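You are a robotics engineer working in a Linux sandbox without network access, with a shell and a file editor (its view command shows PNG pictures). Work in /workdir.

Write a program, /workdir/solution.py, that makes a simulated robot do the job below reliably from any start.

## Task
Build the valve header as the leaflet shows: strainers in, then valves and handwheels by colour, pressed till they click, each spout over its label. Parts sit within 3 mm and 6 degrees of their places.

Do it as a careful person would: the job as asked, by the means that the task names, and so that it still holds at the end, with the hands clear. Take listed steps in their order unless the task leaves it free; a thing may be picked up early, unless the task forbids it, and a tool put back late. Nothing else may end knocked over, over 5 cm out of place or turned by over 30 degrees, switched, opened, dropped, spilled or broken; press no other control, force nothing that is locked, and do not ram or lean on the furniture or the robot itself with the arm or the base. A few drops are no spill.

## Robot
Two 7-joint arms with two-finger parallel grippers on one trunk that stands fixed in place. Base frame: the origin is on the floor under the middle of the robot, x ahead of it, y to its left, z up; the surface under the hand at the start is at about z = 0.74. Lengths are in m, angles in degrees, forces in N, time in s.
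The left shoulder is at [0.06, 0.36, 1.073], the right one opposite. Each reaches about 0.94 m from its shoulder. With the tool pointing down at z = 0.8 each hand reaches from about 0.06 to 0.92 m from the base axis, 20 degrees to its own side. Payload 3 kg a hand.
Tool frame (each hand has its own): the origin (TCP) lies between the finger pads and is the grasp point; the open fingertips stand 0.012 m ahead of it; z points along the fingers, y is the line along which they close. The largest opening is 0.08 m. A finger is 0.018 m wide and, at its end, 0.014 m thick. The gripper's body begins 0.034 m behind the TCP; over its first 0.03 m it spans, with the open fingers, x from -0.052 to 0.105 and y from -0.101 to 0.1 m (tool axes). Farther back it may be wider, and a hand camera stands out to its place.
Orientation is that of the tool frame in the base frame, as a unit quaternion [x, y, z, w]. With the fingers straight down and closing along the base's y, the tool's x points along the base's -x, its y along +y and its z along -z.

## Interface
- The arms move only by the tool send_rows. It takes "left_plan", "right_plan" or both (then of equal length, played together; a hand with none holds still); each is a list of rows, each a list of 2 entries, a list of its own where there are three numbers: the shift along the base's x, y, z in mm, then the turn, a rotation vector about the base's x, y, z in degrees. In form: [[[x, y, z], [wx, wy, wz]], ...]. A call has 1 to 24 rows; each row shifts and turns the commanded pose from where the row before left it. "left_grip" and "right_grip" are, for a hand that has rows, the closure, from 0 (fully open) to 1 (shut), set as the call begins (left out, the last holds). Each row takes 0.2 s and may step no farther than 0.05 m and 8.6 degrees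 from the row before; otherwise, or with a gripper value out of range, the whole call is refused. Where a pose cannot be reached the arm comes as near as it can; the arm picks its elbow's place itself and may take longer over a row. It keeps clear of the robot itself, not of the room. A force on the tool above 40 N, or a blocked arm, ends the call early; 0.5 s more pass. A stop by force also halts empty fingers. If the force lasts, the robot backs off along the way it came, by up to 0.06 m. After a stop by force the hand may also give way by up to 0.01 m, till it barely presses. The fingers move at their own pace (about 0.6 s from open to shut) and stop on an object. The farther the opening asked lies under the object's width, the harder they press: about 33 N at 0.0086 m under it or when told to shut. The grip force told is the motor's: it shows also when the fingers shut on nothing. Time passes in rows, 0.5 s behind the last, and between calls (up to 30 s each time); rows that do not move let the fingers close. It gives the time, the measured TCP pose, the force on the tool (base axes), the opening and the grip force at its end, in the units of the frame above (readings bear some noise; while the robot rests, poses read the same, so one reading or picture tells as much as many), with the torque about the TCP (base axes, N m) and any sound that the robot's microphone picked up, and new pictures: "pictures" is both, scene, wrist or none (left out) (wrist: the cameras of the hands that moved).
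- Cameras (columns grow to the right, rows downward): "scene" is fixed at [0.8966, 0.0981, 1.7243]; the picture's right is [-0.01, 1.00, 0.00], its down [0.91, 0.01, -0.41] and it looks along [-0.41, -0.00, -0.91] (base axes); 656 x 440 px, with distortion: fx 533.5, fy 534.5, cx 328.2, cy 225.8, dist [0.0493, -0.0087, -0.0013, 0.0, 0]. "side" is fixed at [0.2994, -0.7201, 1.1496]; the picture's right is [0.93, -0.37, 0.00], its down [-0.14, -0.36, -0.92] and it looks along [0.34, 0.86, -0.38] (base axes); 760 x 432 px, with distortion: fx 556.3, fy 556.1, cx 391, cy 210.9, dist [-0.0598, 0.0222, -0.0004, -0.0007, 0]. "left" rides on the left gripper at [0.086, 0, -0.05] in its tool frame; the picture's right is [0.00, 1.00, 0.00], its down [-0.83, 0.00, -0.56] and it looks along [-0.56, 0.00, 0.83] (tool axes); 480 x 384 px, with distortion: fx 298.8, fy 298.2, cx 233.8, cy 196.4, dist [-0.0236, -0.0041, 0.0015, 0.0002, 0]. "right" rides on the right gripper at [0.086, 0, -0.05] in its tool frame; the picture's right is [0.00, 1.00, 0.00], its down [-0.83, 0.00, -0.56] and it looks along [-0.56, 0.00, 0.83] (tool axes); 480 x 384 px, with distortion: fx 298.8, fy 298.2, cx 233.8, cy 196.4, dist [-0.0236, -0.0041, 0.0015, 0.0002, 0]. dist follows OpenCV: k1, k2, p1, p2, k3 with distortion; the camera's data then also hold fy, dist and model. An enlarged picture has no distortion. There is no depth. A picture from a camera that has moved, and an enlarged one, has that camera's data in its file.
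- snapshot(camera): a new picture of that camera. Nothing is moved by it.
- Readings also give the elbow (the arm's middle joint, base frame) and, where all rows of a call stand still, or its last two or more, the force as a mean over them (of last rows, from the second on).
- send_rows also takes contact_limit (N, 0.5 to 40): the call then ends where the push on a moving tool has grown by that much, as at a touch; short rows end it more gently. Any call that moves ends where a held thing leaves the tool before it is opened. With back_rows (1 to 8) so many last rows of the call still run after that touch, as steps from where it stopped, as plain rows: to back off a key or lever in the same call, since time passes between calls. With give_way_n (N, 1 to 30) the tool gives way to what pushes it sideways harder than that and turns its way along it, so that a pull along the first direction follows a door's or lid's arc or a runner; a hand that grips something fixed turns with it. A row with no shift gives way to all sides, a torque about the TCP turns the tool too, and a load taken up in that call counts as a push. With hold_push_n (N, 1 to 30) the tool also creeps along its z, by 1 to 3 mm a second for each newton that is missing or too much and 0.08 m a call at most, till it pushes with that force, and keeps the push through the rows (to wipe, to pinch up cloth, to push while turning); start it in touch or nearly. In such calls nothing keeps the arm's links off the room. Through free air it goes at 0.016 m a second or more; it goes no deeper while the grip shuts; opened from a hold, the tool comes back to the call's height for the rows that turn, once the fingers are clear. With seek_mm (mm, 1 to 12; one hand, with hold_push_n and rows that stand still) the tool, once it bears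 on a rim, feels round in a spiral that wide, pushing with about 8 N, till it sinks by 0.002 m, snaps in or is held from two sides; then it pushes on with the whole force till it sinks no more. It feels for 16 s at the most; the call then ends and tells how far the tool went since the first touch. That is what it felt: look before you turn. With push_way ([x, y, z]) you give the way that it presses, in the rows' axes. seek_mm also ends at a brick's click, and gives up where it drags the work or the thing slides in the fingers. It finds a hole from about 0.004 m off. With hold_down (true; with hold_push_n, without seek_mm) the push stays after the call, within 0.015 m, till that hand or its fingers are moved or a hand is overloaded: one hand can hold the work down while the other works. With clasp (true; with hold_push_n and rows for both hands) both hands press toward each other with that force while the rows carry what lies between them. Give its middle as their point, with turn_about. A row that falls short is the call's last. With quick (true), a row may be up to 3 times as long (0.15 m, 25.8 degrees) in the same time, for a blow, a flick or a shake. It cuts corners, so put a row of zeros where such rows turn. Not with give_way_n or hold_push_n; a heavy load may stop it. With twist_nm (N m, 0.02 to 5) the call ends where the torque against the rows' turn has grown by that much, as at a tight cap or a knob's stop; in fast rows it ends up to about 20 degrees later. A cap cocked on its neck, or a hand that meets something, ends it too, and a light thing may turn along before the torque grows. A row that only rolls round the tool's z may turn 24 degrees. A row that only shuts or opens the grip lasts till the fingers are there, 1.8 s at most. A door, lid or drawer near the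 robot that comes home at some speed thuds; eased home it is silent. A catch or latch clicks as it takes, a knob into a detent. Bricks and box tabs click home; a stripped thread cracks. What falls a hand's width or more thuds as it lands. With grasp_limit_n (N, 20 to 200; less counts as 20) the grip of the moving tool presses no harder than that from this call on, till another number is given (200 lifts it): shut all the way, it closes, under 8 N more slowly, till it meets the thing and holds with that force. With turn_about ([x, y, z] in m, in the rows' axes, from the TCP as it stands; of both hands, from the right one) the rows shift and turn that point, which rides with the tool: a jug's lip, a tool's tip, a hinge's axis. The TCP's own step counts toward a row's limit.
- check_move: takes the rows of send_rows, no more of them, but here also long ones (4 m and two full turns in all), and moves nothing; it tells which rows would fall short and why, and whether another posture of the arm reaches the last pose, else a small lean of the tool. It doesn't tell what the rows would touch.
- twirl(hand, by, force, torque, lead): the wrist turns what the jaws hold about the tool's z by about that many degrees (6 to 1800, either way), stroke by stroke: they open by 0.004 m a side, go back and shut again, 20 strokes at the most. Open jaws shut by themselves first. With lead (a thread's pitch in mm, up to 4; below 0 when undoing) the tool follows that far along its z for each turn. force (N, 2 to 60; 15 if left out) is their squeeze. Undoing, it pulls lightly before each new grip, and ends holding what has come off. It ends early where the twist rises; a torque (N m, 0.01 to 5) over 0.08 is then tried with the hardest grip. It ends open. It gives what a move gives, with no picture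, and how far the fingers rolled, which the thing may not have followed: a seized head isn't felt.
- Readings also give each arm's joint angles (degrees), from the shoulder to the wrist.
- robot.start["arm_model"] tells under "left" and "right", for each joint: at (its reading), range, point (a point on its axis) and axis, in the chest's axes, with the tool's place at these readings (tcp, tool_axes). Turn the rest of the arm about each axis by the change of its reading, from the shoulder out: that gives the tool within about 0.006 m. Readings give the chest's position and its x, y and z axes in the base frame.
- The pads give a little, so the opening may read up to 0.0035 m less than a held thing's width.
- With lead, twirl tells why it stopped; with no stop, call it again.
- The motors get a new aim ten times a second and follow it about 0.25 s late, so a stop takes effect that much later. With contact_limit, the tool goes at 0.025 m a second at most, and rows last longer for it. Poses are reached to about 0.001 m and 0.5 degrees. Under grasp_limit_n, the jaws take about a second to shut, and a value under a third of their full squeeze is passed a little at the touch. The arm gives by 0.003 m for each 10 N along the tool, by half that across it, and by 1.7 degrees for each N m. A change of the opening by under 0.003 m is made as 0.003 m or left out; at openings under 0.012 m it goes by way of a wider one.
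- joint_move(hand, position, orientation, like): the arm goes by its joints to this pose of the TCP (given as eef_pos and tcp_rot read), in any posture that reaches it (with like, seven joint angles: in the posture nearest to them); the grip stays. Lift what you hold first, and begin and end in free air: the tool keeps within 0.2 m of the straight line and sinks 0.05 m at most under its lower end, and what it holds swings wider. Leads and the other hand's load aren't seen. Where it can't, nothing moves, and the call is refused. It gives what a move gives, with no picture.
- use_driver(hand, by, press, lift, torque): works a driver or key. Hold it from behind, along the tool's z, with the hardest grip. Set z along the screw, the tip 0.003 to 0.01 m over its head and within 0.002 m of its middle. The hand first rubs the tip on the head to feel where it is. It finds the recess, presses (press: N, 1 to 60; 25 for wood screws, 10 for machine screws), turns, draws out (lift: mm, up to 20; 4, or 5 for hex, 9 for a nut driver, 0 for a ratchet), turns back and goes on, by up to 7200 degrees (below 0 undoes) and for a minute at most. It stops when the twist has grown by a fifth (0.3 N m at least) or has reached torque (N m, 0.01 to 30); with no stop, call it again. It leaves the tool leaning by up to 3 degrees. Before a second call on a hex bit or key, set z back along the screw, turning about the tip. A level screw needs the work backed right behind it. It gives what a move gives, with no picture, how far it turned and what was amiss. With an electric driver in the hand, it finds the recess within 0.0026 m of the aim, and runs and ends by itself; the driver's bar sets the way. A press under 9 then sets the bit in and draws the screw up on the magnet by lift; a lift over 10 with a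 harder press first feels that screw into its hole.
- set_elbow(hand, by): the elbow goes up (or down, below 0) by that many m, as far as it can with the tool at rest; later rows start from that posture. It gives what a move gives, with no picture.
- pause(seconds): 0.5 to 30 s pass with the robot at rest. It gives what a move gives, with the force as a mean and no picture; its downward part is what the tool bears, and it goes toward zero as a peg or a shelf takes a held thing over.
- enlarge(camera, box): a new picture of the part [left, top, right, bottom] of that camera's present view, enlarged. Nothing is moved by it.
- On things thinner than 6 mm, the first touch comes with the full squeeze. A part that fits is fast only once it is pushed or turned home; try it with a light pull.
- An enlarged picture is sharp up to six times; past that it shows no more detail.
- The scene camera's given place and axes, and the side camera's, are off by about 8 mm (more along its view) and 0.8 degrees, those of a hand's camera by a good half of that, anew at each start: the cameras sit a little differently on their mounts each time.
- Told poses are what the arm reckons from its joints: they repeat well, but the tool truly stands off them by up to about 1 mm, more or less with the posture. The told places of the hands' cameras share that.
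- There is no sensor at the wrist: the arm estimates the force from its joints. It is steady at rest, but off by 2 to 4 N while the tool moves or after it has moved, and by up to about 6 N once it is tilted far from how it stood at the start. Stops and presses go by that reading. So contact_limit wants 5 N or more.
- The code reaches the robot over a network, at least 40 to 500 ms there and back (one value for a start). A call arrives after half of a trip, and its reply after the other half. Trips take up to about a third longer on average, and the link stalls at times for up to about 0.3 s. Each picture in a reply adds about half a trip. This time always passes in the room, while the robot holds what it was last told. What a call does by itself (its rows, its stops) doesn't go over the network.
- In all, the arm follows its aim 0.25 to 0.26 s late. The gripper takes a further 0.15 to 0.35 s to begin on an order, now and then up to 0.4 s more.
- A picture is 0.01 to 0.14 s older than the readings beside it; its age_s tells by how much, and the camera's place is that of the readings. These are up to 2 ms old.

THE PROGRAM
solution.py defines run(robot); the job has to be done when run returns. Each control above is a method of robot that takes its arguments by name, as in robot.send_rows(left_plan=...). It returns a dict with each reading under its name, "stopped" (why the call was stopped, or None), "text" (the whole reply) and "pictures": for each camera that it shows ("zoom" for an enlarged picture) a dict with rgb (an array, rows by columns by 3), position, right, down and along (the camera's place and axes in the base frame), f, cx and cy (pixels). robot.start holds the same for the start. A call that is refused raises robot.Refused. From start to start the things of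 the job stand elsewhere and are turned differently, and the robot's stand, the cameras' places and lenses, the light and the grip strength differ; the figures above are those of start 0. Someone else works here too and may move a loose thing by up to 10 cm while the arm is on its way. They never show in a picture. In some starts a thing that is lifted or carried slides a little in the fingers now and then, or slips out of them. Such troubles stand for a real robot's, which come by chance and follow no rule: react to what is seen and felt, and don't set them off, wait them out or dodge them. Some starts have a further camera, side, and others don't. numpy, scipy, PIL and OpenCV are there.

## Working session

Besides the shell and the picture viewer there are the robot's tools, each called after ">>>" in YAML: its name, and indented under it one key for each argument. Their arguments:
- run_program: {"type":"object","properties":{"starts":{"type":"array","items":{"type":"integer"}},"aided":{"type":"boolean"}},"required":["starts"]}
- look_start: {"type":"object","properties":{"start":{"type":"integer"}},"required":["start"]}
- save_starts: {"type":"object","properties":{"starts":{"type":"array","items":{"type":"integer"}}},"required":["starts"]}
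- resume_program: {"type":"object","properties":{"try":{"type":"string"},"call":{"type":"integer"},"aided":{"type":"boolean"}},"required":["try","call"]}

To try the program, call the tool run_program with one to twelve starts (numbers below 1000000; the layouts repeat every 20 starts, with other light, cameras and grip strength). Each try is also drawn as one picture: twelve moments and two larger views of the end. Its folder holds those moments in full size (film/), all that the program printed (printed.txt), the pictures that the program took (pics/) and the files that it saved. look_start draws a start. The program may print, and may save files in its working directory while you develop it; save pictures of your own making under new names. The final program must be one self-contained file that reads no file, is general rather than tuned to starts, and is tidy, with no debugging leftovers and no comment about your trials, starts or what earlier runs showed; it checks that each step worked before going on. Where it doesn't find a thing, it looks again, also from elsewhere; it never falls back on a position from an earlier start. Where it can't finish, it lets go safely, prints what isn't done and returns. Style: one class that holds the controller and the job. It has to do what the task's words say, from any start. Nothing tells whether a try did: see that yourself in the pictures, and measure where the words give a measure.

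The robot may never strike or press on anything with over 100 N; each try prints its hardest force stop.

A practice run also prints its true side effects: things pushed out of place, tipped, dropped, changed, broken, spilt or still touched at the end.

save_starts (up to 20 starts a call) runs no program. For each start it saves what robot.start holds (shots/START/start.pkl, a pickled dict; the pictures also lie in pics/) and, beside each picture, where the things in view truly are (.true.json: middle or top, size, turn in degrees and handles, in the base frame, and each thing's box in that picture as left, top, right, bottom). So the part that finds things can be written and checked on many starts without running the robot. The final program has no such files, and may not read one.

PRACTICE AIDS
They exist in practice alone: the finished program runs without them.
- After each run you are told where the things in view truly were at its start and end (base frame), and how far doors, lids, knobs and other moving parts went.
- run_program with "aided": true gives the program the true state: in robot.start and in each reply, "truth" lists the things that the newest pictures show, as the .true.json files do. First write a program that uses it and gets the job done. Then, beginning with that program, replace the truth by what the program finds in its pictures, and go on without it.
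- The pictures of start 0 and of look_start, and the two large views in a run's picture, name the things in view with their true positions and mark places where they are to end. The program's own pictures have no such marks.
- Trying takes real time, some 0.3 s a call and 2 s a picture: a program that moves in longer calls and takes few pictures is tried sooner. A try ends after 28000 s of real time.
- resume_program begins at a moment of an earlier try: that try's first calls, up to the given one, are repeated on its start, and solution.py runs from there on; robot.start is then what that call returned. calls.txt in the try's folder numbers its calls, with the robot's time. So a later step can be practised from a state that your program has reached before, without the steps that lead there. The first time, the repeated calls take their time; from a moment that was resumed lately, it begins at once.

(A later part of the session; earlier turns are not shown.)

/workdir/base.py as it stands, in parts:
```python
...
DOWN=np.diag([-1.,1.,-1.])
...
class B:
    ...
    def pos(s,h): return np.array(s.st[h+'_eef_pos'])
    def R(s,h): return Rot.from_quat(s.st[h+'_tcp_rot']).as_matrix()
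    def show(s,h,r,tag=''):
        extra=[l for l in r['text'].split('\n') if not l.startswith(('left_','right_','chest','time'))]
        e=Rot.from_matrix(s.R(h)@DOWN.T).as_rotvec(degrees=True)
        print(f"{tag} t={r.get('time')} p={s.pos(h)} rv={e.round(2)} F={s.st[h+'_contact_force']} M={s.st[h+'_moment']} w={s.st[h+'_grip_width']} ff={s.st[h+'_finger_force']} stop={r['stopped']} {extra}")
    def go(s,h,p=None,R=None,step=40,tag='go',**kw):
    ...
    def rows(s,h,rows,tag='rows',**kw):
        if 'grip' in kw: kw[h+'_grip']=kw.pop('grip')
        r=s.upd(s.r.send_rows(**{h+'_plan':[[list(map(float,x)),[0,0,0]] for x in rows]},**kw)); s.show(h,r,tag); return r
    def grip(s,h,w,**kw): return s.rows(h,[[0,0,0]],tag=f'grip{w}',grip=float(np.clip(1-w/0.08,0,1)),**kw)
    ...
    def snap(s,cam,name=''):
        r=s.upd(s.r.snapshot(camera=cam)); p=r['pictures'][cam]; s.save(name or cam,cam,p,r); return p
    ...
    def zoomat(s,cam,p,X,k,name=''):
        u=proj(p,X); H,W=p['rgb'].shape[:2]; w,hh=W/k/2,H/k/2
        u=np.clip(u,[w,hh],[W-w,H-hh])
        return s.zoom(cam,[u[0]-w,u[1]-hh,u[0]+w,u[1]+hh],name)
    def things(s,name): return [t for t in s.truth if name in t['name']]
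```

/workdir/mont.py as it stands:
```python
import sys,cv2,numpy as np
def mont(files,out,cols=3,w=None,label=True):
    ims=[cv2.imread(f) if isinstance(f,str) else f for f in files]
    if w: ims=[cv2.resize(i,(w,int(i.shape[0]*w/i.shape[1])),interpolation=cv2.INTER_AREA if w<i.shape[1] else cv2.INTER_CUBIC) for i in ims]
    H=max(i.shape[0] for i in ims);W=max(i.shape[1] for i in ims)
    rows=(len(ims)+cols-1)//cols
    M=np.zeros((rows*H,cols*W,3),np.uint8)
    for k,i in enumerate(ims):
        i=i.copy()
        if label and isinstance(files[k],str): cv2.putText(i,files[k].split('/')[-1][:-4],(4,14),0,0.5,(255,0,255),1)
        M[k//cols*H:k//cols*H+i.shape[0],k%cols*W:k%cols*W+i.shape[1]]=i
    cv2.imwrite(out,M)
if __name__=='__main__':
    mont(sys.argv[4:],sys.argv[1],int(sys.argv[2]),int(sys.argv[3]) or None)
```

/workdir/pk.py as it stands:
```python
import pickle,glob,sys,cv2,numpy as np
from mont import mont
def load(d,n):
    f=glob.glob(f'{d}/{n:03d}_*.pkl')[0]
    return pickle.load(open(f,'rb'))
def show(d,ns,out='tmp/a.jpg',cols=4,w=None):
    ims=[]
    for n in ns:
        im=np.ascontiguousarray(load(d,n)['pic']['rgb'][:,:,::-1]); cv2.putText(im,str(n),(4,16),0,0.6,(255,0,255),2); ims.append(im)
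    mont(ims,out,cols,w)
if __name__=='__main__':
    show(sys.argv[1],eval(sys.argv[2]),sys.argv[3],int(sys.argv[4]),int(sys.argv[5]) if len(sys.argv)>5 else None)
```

View /workdir/tmp/a.jpg

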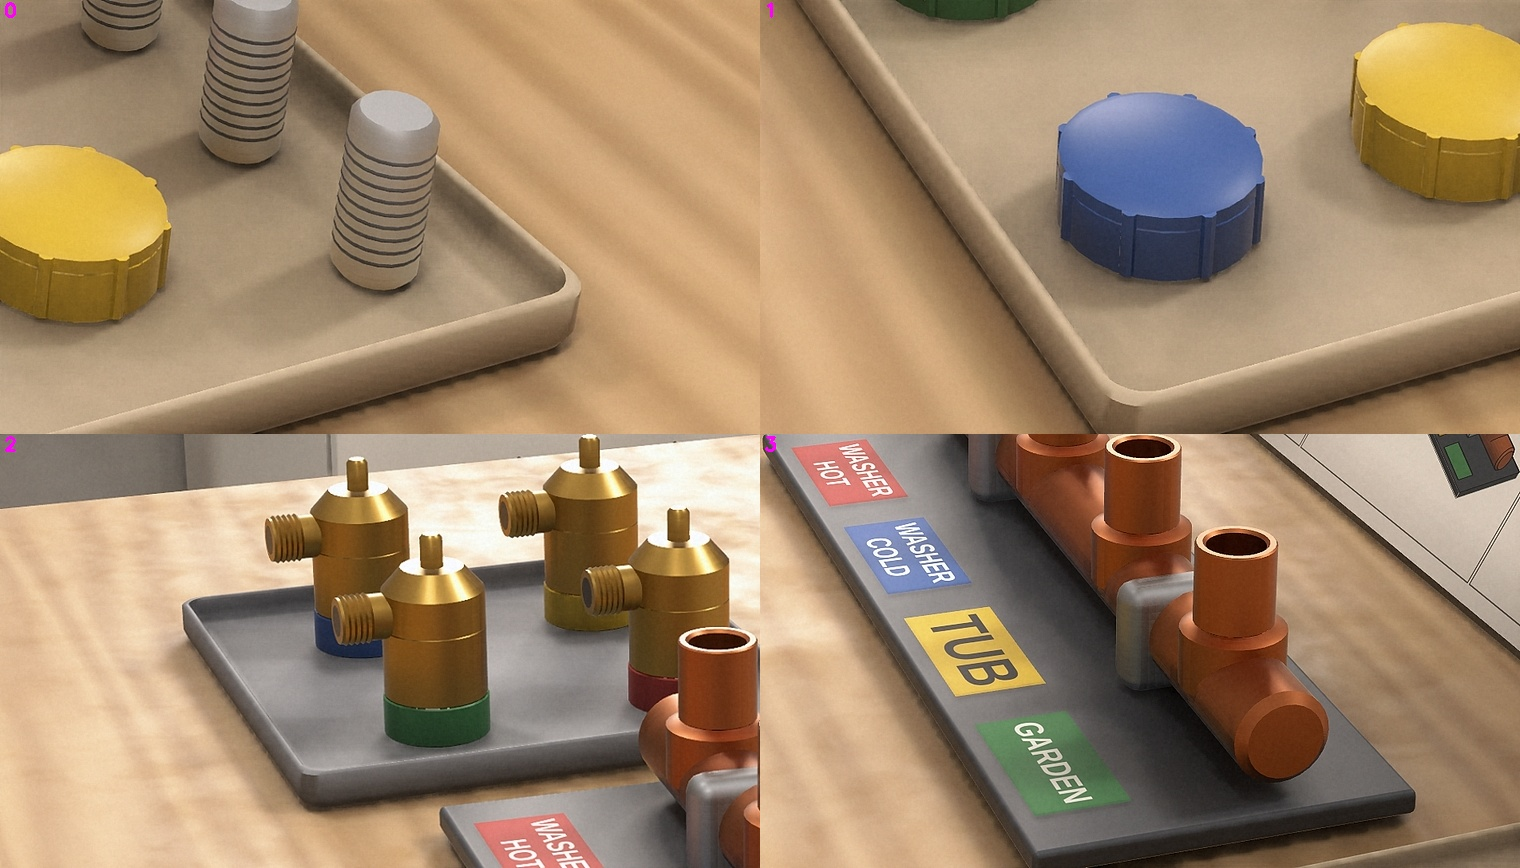

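View /workdir/tmp/b.jpg

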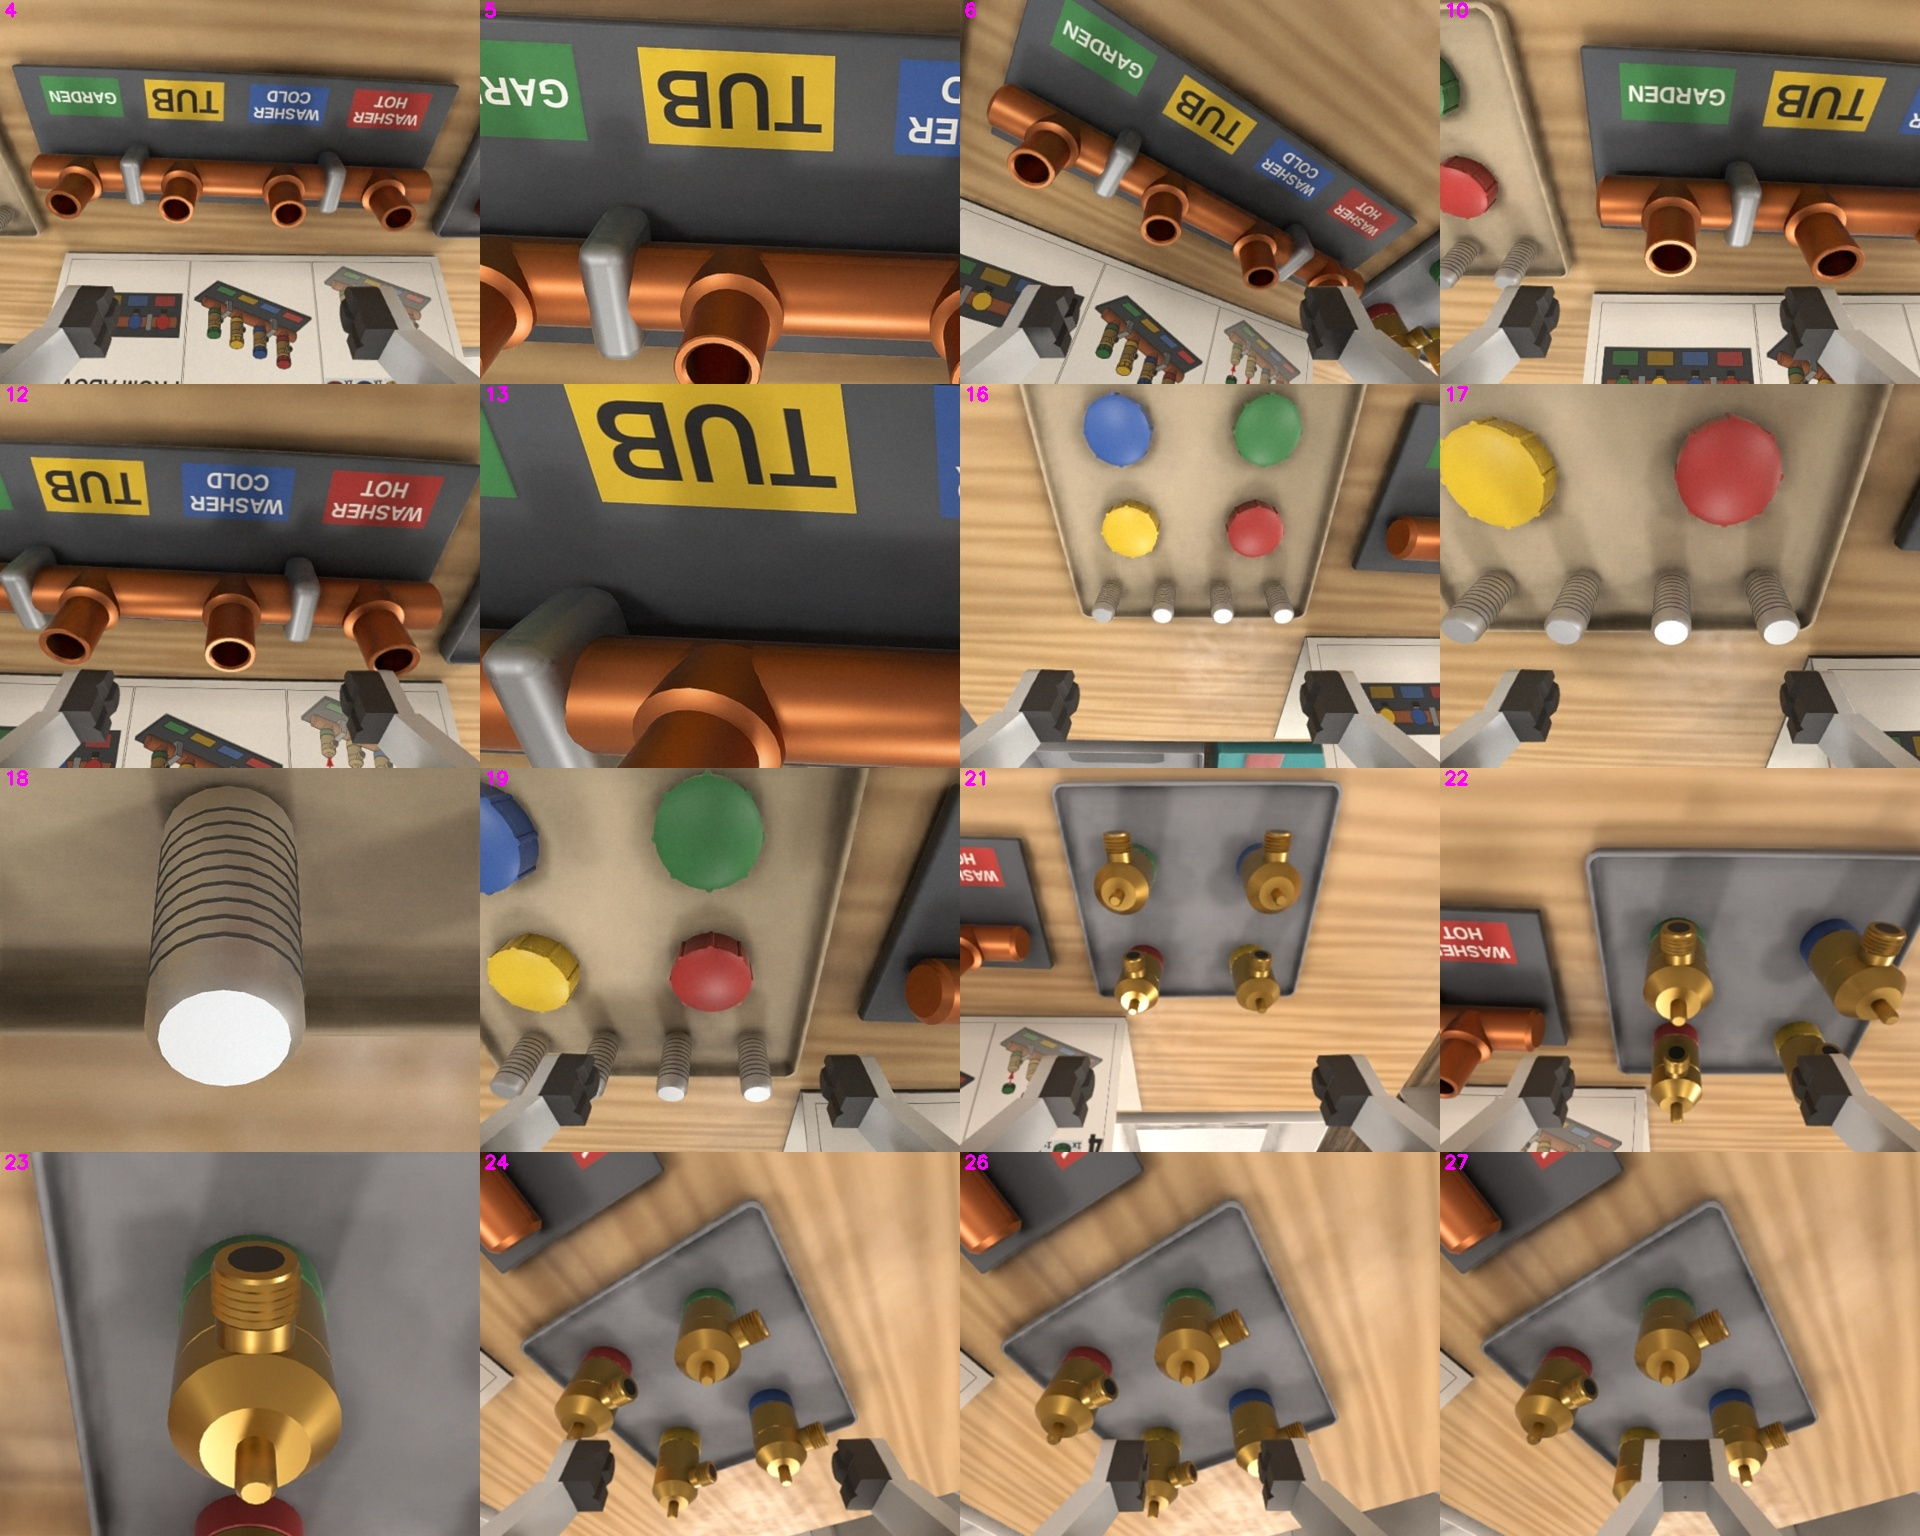

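```bash
cd /workdir; cat > geo.py <<'EOF'
import numpy as np, cv2
from scipy.spatial.transform import Rotation as Rot
from scipy.optimize import least_squares
from pk import load
from mont import mont
def Rz(d): return Rot.from_euler('z',d,degrees=True).as_matrix()
def project(p,X,cal=np.zeros(6)):
    A=np.array([p['right'],p['down'],p['along']]); U,_,V=np.linalg.svd(A); A=U@V
    c=((X-p['position'])@A.T-cal[:3]/1000)@Rot.from_rotvec(cal[3:],degrees=True).as_matrix()
    x,y=c[...,0]/c[...,2],c[...,1]/c[...,2]
    if 'dist' in p:
        k1,k2,p1,p2,k3=p['dist']; r=x*x+y*y; g=1+r*(k1+r*(k2+r*k3))
        x,y=x*g+2*p1*x*y+p2*(r+2*x*x),y*g+p1*(r+2*y*y)+2*p2*x*y
    return np.stack([p['cx']+p['f']*x,p['cy']+p.get('fy',p['f'])*y],-1)
def circle(c,r,n=40,a0=0,a1=360):
    t=np.radians(np.linspace(a0,a1,n,endpoint=False)); 
    return np.array(c)+r*np.c_[np.cos(t),np.sin(t),0*t],np.c_[-np.sin(t),np.cos(t),0*t]
def line(a,b,n=10):
    a,b=np.array(a,float),np.array(b,float); t=np.linspace(0.08,0.92,n)[:,None]
    return a+(b-a)*t,np.tile((b-a)/np.linalg.norm(b-a),(n,1))
def cat(L): return np.vstack([l[0] for l in L]),np.vstack([l[1] for l in L])
def search(p,P,T,cal,rng):
    u=project(p,P,cal); t=project(p,P+T*1e-4,cal)-u; t/=np.linalg.norm(t,axis=1)[:,None]; n=np.c_[-t[:,1],t[:,0]]
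    s=np.arange(-rng-1,rng+1.01,0.25)
    im=p.setdefault('fl',cv2.GaussianBlur(p['rgb'].astype(np.float32),(0,0),0.7))
    pr=0
    for k in(-1,0,1):
        q=(u[:,None]+n[:,None]*s[None,:,None]+t[:,None]*k).astype(np.float32)
        pr=pr+cv2.remap(im,q[...,0],q[...,1],cv2.INTER_CUBIC)/3
    g=np.linalg.norm(pr[:,8:]-pr[:,:-8],axis=2)/2; s=s[4:-4]
    k=(g*np.exp(-(s/rng)**2*0.7)).argmax(1); H,W=im.shape[:2]
    ok=(u[:,0]>rng+2)&(u[:,0]<W-rng-3)&(u[:,1]>rng+2)&(u[:,1]<H-rng-3)&(g.max(1)>6)&(k>0)&(k<len(s)-1)
    k=np.clip(k,1,len(s)-2); i=np.arange(len(k)); 
    for _ in range(4): k=np.clip(k+(g[i,k+1]>g[i,k])*1-(g[i,k-1]>g[i,k])*1,1,len(s)-2)
    return u+n*s[k][:,None],n,ok
def draw(p,P,cal,k=1,col=(255,0,255)):
    im=cv2.resize(np.ascontiguousarray(p['rgb'][:,:,::-1]),None,fx=k,fy=k,interpolation=cv2.INTER_CUBIC)
    for u in project(p,P,cal):
        if abs(u).max()<3000: cv2.circle(im,tuple((((u+.5)*k-.5)*16).astype(int)),14,col,-1,cv2.LINE_AA,4)
    return im
EOF
cat > fit_h.py <<'EOF'
from geo import *
D='runs/003_start0'
pics=[load(D,n)['pic'] for n in range(4,16)]
names='x y yaw la lw lh pitch lz pa pz ro ri cx cy'.split()
x0=np.r_[608,78,-3,-35,58,34,80,748,18,816,12,9,0,0,np.zeros(6)]
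def model(x):
    L=[]
    for i in range(4):
        b=(i-1.5)*x[6]
        c=[(x[3]+sa*x[5]/2,b+sb*x[4]/2,x[7]) for sa,sb in[(-1,-1),(1,-1),(1,1),(-1,1)]]
        L+=[line(c[k],c[(k+1)%4]) for k in range(4)]
        L+=[circle((x[8],b,x[9]),x[11],20),circle((x[8],b,x[9]),x[10],20)]
    P,T=cat(L); R=Rz(x[2]); return (P@R.T+[x[0],x[1],0])/1000,T@R.T
x=x0.copy()
def pp(p,x): 
    q=dict(p); z=p['f']/298.8; q['cx']=p['cx']+x[12]; q['cy']=p['cy']+x[13]; return q
import sys
mont([draw(p,model(x)[0],x[14:]) for p in pics[:4]],'tmp/a.jpg',2)
for it,rng in enumerate([12,12,8,8,5,4,3,2,2,2]):
    P,T=model(x); obs=[search(pp(p,x),P,T,x[14:],rng*(p['f']/298.8)**(1 if it<6 else .5)) for p in pics]
    def res(y):
        P,_=model(y); r=[((project(pp(p,y),P,y[14:])-e)*n).sum(1)[ok]/(p['f']/298.8)**.5 for p,(e,n,ok) in zip(pics,obs)]
        return np.concatenate(r+[(y[14:]/[4,4,4,.5,.5,.5]),[(y[9]-816)*30,(y[3]+35)*30],(y[12:14])*(30 if it<7 else 0.1),(y[4:12]-x0[4:12])*(2 if it<2 else 0.01)])
    s=least_squares(res,x,loss='cauchy',f_scale=max(0.4,rng/4)); x=s.x
    print(it,dict(zip(names,x.round(2).tolist())),x[14:].round(2),np.median(abs(s.fun)).round(3))
mont([draw(pp(p,x),model(x)[0],x[14:]) for p in pics[:6]],'tmp/b.jpg',3)
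EOF
python3 fit_h.py
```

```text
0 {'x': 606.23, 'y': 78.04, 'yaw': -2.78, 'la': -35.0, 'lw': 59.71, 'lh': 29.76, 'pitch': 80.05, 'lz': 751.41, 'pa': 22.47, 'pz': 815.99, 'ro': 9.32, 'ri': 9.14, 'cx': -0.03, 'cy': -0.04} [ 2.91  0.15 -4.59 -0.4  -0.65 -0.03] 0.567
1 {'x': 605.72, 'y': 77.96, 'yaw': -2.68, 'la': -35.0, 'lw': 59.79, 'lh': 29.18, 'pitch': 80.12, 'lz': 752.25, 'pa': 23.47, 'pz': 815.99, 'ro': 9.27, 'ri': 9.26, 'cx': -0.02, 'cy': -0.05} [ 3.07 -0.07 -5.57 -0.53 -0.71 -0.07] 0.577
2 {'x': 606.02, 'y': 77.89, 'yaw': -2.73, 'la': -35.0, 'lw': 60.02, 'lh': 29.87, 'pitch': 80.08, 'lz': 752.37, 'pa': 23.29, 'pz': 816.0, 'ro': 9.26, 'ri': 9.26, 'cx': -0.03, 'cy': -0.04} [ 2.98  0.57 -5.46 -0.38 -0.7  -0.05] 0.363
3 {'x': 606.06, 'y': 77.88, 'yaw': -2.74, 'la': -35.0, 'lw': 60.03, 'lh': 29.91, 'pitch': 80.08, 'lz': 752.38, 'pa': 23.28, 'pz': 816.0, 'ro': 9.26, 'ri': 9.26, 'cx': -0.03, 'cy': -0.04} [ 2.99  0.64 -5.43 -0.36 -0.7  -0.05] 0.301
4 {'x': 606.09, 'y': 77.93, 'yaw': -2.78, 'la': -35.0, 'lw': 60.15, 'lh': 30.07, 'pitch': 80.09, 'lz': 752.38, 'pa': 23.15, 'pz': 815.99, 'ro': 9.2, 'ri': 9.2, 'cx': -0.3, 'cy': -0.02} [ 3.    0.69 -5.44 -0.35 -0.73 -0.03] 0.24
5 {'x': 606.12, 'y': 77.92, 'yaw': -2.79, 'la': -35.0, 'lw': 60.16, 'lh': 30.12, 'pitch': 80.08, 'lz': 752.38, 'pa': 23.1, 'pz': 816.0, 'ro': 9.16, 'ri': 9.16, 'cx': -0.33, 'cy': -0.01} [ 3.01  0.79 -5.42 -0.32 -0.73 -0.04] 0.22
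6 {'x': 606.14, 'y': 77.91, 'yaw': -2.79, 'la': -35.0, 'lw': 60.17, 'lh': 30.13, 'pitch': 80.09, 'lz': 752.38, 'pa': 23.05, 'pz': 816.0, 'ro': 9.11, 'ri': 9.11, 'cx': -0.36, 'cy': -0.01} [ 3.05  0.83 -5.41 -0.32 -0.75 -0.05] 0.202
7 {'x': 606.14, 'y': 77.92, 'yaw': -2.79, 'la': -35.0, 'lw': 60.17, 'lh': 30.12, 'pitch': 80.08, 'lz': 752.41, 'pa': 23.04, 'pz': 816.0, 'ro': 9.08, 'ri': 9.08, 'cx': -0.42, 'cy': -0.1} [ 3.06  0.83 -5.41 -0.31 -0.76 -0.05] 0.203
8 {'x': 606.15, 'y': 77.92, 'yaw': -2.79, 'la': -35.0, 'lw': 60.16, 'lh': 30.12, 'pitch': 80.08, 'lz': 752.39, 'pa': 23.03, 'pz': 816.0, 'ro': 9.08, 'ri': 9.08, 'cx': -0.41, 'cy': -0.11} [ 3.06  0.83 -5.39 -0.31 -0.76 -0.05] 0.238
9 {'x': 606.15, 'y': 77.92, 'yaw': -2.79, 'la': -35.0, 'lw': 60.16, 'lh': 30.12, 'pitch': 80.08, 'lz': 752.4, 'pa': 23.03, 'pz': 816.0, 'ro': 9.08, 'ri': 9.08, 'cx': -0.42, 'cy': -0.11} [ 3.05  0.83 -5.39 -0.31 -0.75 -0.05] 0.241
```

View /workdir/tmp/b.jpg

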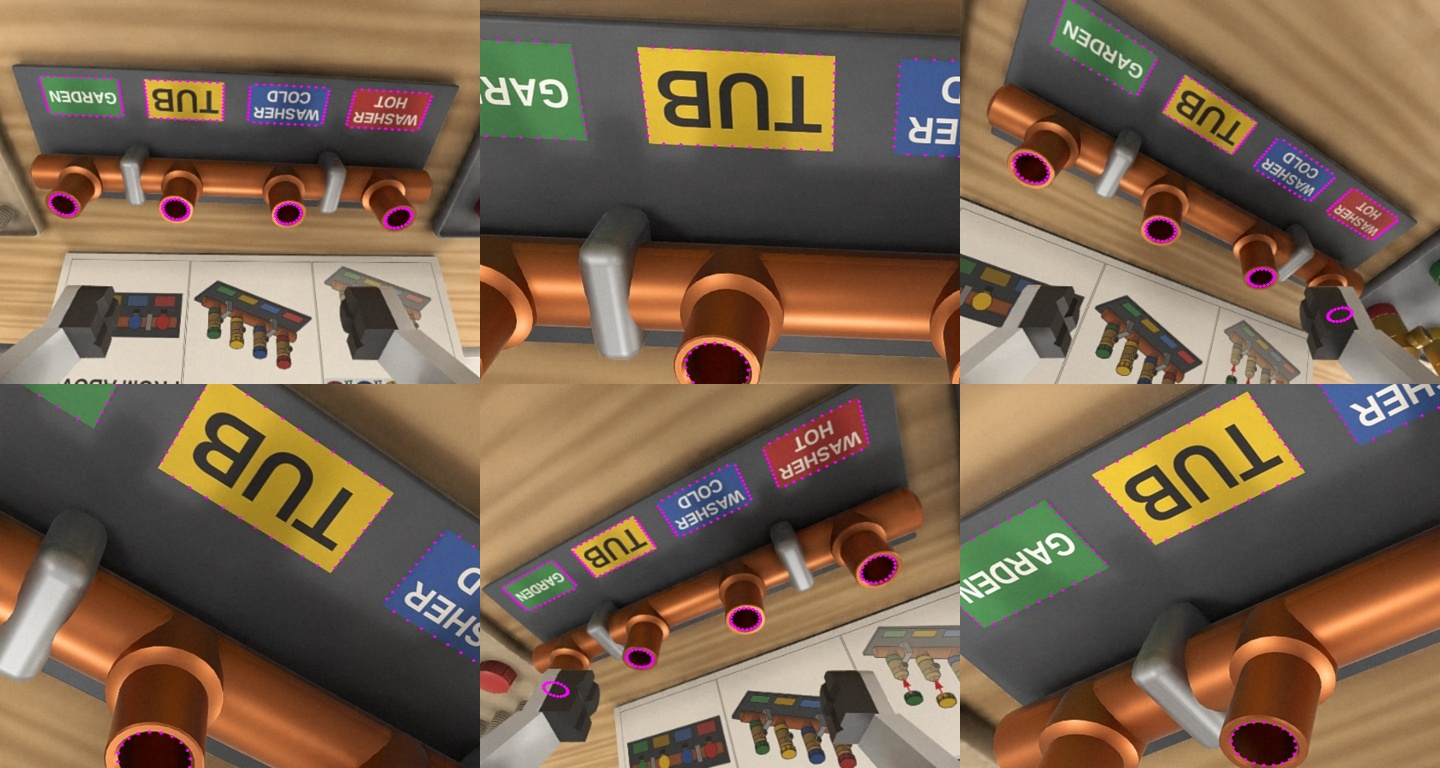

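```bash
cd /workdir; sed -i "s/'left_','right_','chest','time'/'left','right','chest','time'/" base.py; cat base.py > solution.py; cat >> solution.py <<'EOF'
def fine(b,h,p,R):
    b.go(h,p,R)
    for _ in range(2):
        if np.linalg.norm(b.pos(h)-p)>0.0004: b.go(h,p,R,tag='  fine')
def run(robot):
    b=B(robot); T=robot.start['truth']; sd=robot.start['pictures']['side']
    yaw=-2.79
    port=lambda i: np.array([0.60615,0.07792,0])+Rz(yaw)@[0.02303,(i-1.5)*0.08,0]
    Z=lambda z: np.array([0,0,z])
    b.go('left',[0.5,0.45,1.0],DOWN)
    h='right'; s=np.array([0.681,-0.156,0]); P=port(0)
    b.go(h,s+Z(0.83),DOWN,grip=0.55)
    fine(b,h,s+Z(0.780),DOWN); b.snap(h)
    b.grip(h,0,grasp_limit_n=20); b.snap(h)
    b.go(h,s+Z(0.87),DOWN); p=b.snap(h); b.zoomat(h,p,b.pos(h)-Z(0.012),3)
    fine(b,h,P+Z(0.858),DOWN); p=b.snap(h); b.zoomat(h,p,b.pos(h)-Z(0.025),3)
    for k in range(7):
        r=b.rows(h,[[0,0,-2]]*2,contact_limit=8)
        if r['stopped']: break
    b.zoomat('side',sd,P+Z(0.82),6)
    b.grip(h,0.035); b.zoomat('side',sd,P+Z(0.82),6)
    b.go(h,P+Z(0.87),DOWN,grip=0.55); b.snap(h); print(b.things('strainer')[0])
    b.grip(h,0)
    b.go(h,P+Z(0.85),DOWN)
    r=b.rows(h,[[0,0,-2]]*12,contact_limit=15); b.zoomat('side',sd,P+Z(0.82),6); print(b.things('strainer')[0])
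    b.go(h,P+Z(0.9),DOWN,grip=0); b.go(h,[0.55,-0.35,0.95],DOWN)
    h='left'; s=np.array([0.5795,0.335,0])
    b.go(h,s+Z(0.88),DOWN,grip=0.2)
    fine(b,h,s+Z(0.79),DOWN); b.snap(h)
    b.grip(h,0); b.snap(h)
    b.go(h,s+Z(0.90),DOWN); p=b.snap(h); b.zoomat(h,p,b.pos(h)-Z(0.012),2)
    R=Rz(yaw)@DOWN
    fine(b,h,P+Z(0.885),R); p=b.snap(h); b.zoomat(h,p,b.pos(h)-Z(0.03),2); b.zoomat('side',sd,P+Z(0.84),5)
    for k in range(16):
        r=b.rows(h,[[0,0,-2]]*2,contact_limit=30)
        if r['stopped'] or b.st['left_contact_force'][2]>30: break
    b.zoomat('side',sd,P+Z(0.84),5); print(b.things('green push'))
    b.grip(h,0.06)
    b.go(h,P+Z(0.92),R); b.snap(h); b.go(h,[0.55,0.4,0.95],DOWN)
    h='right'; s=np.array([0.557,-0.18,0])
    b.go(h,s+Z(0.83),DOWN,grip=0.2)
    fine(b,h,s+Z(0.7595),DOWN); b.snap(h)
    b.grip(h,0); b.snap(h)
    b.go(h,s+Z(0.90),DOWN); p=b.snap(h); b.zoomat(h,p,b.pos(h)-Z(0.006),2)
    fine(b,h,P+Z(0.888),R); p=b.snap(h); b.zoomat(h,p,b.pos(h)-Z(0.015),2); b.zoomat('side',sd,P+Z(0.86),5)
    for k in range(16):
        r=b.rows(h,[[0,0,-1.5]]*2,contact_limit=30)
        if r['stopped'] or b.st['right_contact_force'][2]>30: break
    b.zoomat('side',sd,P+Z(0.86),5); print(b.things('green hand'))
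    b.grip(h,0.06)
    b.go(h,P+Z(0.92),R); b.snap(h); b.zoomat('side',sd,P+Z(0.84),5)
    print('\n'*3+'.'*1500)
EOF
```

```text
(no output)
```

>>> run_program:
  starts: [0]
  aided: true

```text
start 0: the program ran to its end; ended at 98 s after 103 calls; force stops 0; side effects: none; picture: runs/004_start0/film.png
truly, at the start (base frame, m): copper header middle [0.608, 0.078, 0.778], turned -93.0 degrees; mesh strainer middle [0.681, -0.156, 0.764], turned -90.0 degrees; mesh strainer middle [0.681, -0.202, 0.764], turned -90.0 degrees; mesh strainer middle [0.681, -0.248, 0.764], turned -90.0 degrees; mesh strainer middle [0.681, -0.294, 0.764], turned -90.0 degrees; red push-fit valve middle [0.662, 0.335, 0.781], turned -90.0 degrees; red handwheel middle [0.623, -0.18, 0.753], turned -90.0 degrees; blue push-fit valve middle [0.572, 0.435, 0.781], turned -90.0 degrees; blue handwheel middle [0.557, -0.27, 0.753], turned -90.0 degrees; yellow push-fit valve middle [0.662, 0.435, 0.781], turned -90.0 degrees; yellow handwheel middle [0.623, -0.27, 0.753], turned -90.0 degrees; green push-fit valve middle [0.572, 0.335, 0.781], turned -90.0 degrees; green handwheel middle [0.557, -0.18, 0.753], turned -90.0 degrees; handwheel tray middle [0.615, -0.225, 0.747], turned -90.0 degrees; valve tray middle [0.615, 0.385, 0.747], turned -90.0 degrees; header leaflet middle [0.839, 0.095, 0.873], turned -91.0 degrees
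truly, at the end (base frame, m): copper header middle [0.608, 0.078, 0.778], turned -93.0 degrees; mesh strainer middle [0.622, -0.042, 0.809], turned -94.0 degrees; mesh strainer middle [0.681, -0.202, 0.764], turned -90.0 degrees; mesh strainer middle [0.681, -0.248, 0.764], turned -90.0 degrees; mesh strainer middle [0.681, -0.294, 0.764], turned -90.0 degrees; red push-fit valve middle [0.662, 0.335, 0.781], turned -90.0 degrees; red handwheel middle [0.623, -0.18, 0.753], turned -90.0 degrees; blue push-fit valve middle [0.572, 0.435, 0.781], turned -90.0 degrees; blue handwheel middle [0.557, -0.27, 0.753], turned -90.0 degrees; yellow push-fit valve middle [0.662, 0.435, 0.781], turned -90.0 degrees; yellow handwheel middle [0.623, -0.27, 0.753], turned -90.0 degrees; green push-fit valve middle [0.578, 0.335, 0.781], turned -89.0 degrees; green handwheel middle [0.557, -0.181, 0.753], turned -90.0 degrees; valve tray middle [0.615, 0.385, 0.747], turned -90.0 degrees; handwheel tray middle [0.615, -0.225, 0.747], turned -90.0 degrees; header leaflet middle [0.839, 0.095, 0.873], turned -91.0 degrees
 ff=25.6 stop=None []
rows t=91.7 p=[ 0.6231 -0.0424  0.8491] rv=[ 0.   -0.23 -2.75] F=[-1.2, -1.1, 1.4] M=[0.23, -0.15, 0.12] w=0.0 ff=25.9 stop=None []
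rows t=92.8 p=[ 0.6231 -0.0424  0.8462] rv=[ 0.   -0.23 -2.75] F=[-0.4, -1.8, 1.1] M=[0.25, -0.12, -0.12] w=0.0 ff=25.7 stop=None []
rows t=93.8 p=[ 0.6231 -0.0425  0.8432] rv=[ 0.   -0.23 -2.75] F=[-0.6, 0.1, 0.5] M=[-0.01, -0.14, -0.06] w=0.0 ff=25.6 stop=None []
rows t=94.8 p=[ 0.6229 -0.0426  0.8404] rv=[ 0.   -0.23 -2.75] F=[0.3, -1.1, 1.5] M=[0.09, -0.14, -0.01] w=0.0 ff=25.6 stop=None []
[{'name': 'green handwheel', 'centre': [0.557, -0.181, 0.753], 'size': [0.039, 0.039, 0.017], 'yaw': -90.0, 'tilt': 0, 'foot_top_z': [0.745, 0.762]}]
grip0.06 t=96.4 p=[ 0.623  -0.0426  0.8396] rv=[ 0.   -0.23 -2.75] F=[0.0, -2.0, 1.6] M=[0.19, -0.07, 0.01] w=0.06 ff=0.1 stop=None []
go aim=[ 0.6233 -0.0431  0.92  ] t=97.6 p=[ 0.6234 -0.0433  0.921 ] rv=[ 0.   -0.34 -2.75] F=[0.1, 0.0, -0.2] M=[0.04, 0.05, -0.03] w=0.06 ff=0.0 stop=None []



............................................................................................................................................................................................................................................................................................................................................................................................................................................................................................................................................................................................................................................................................................................................................................................................................................................................................................................................................................................................................................................................................................................................................................................................................................................................................................................................................................................................................................................................................................................................................................
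```

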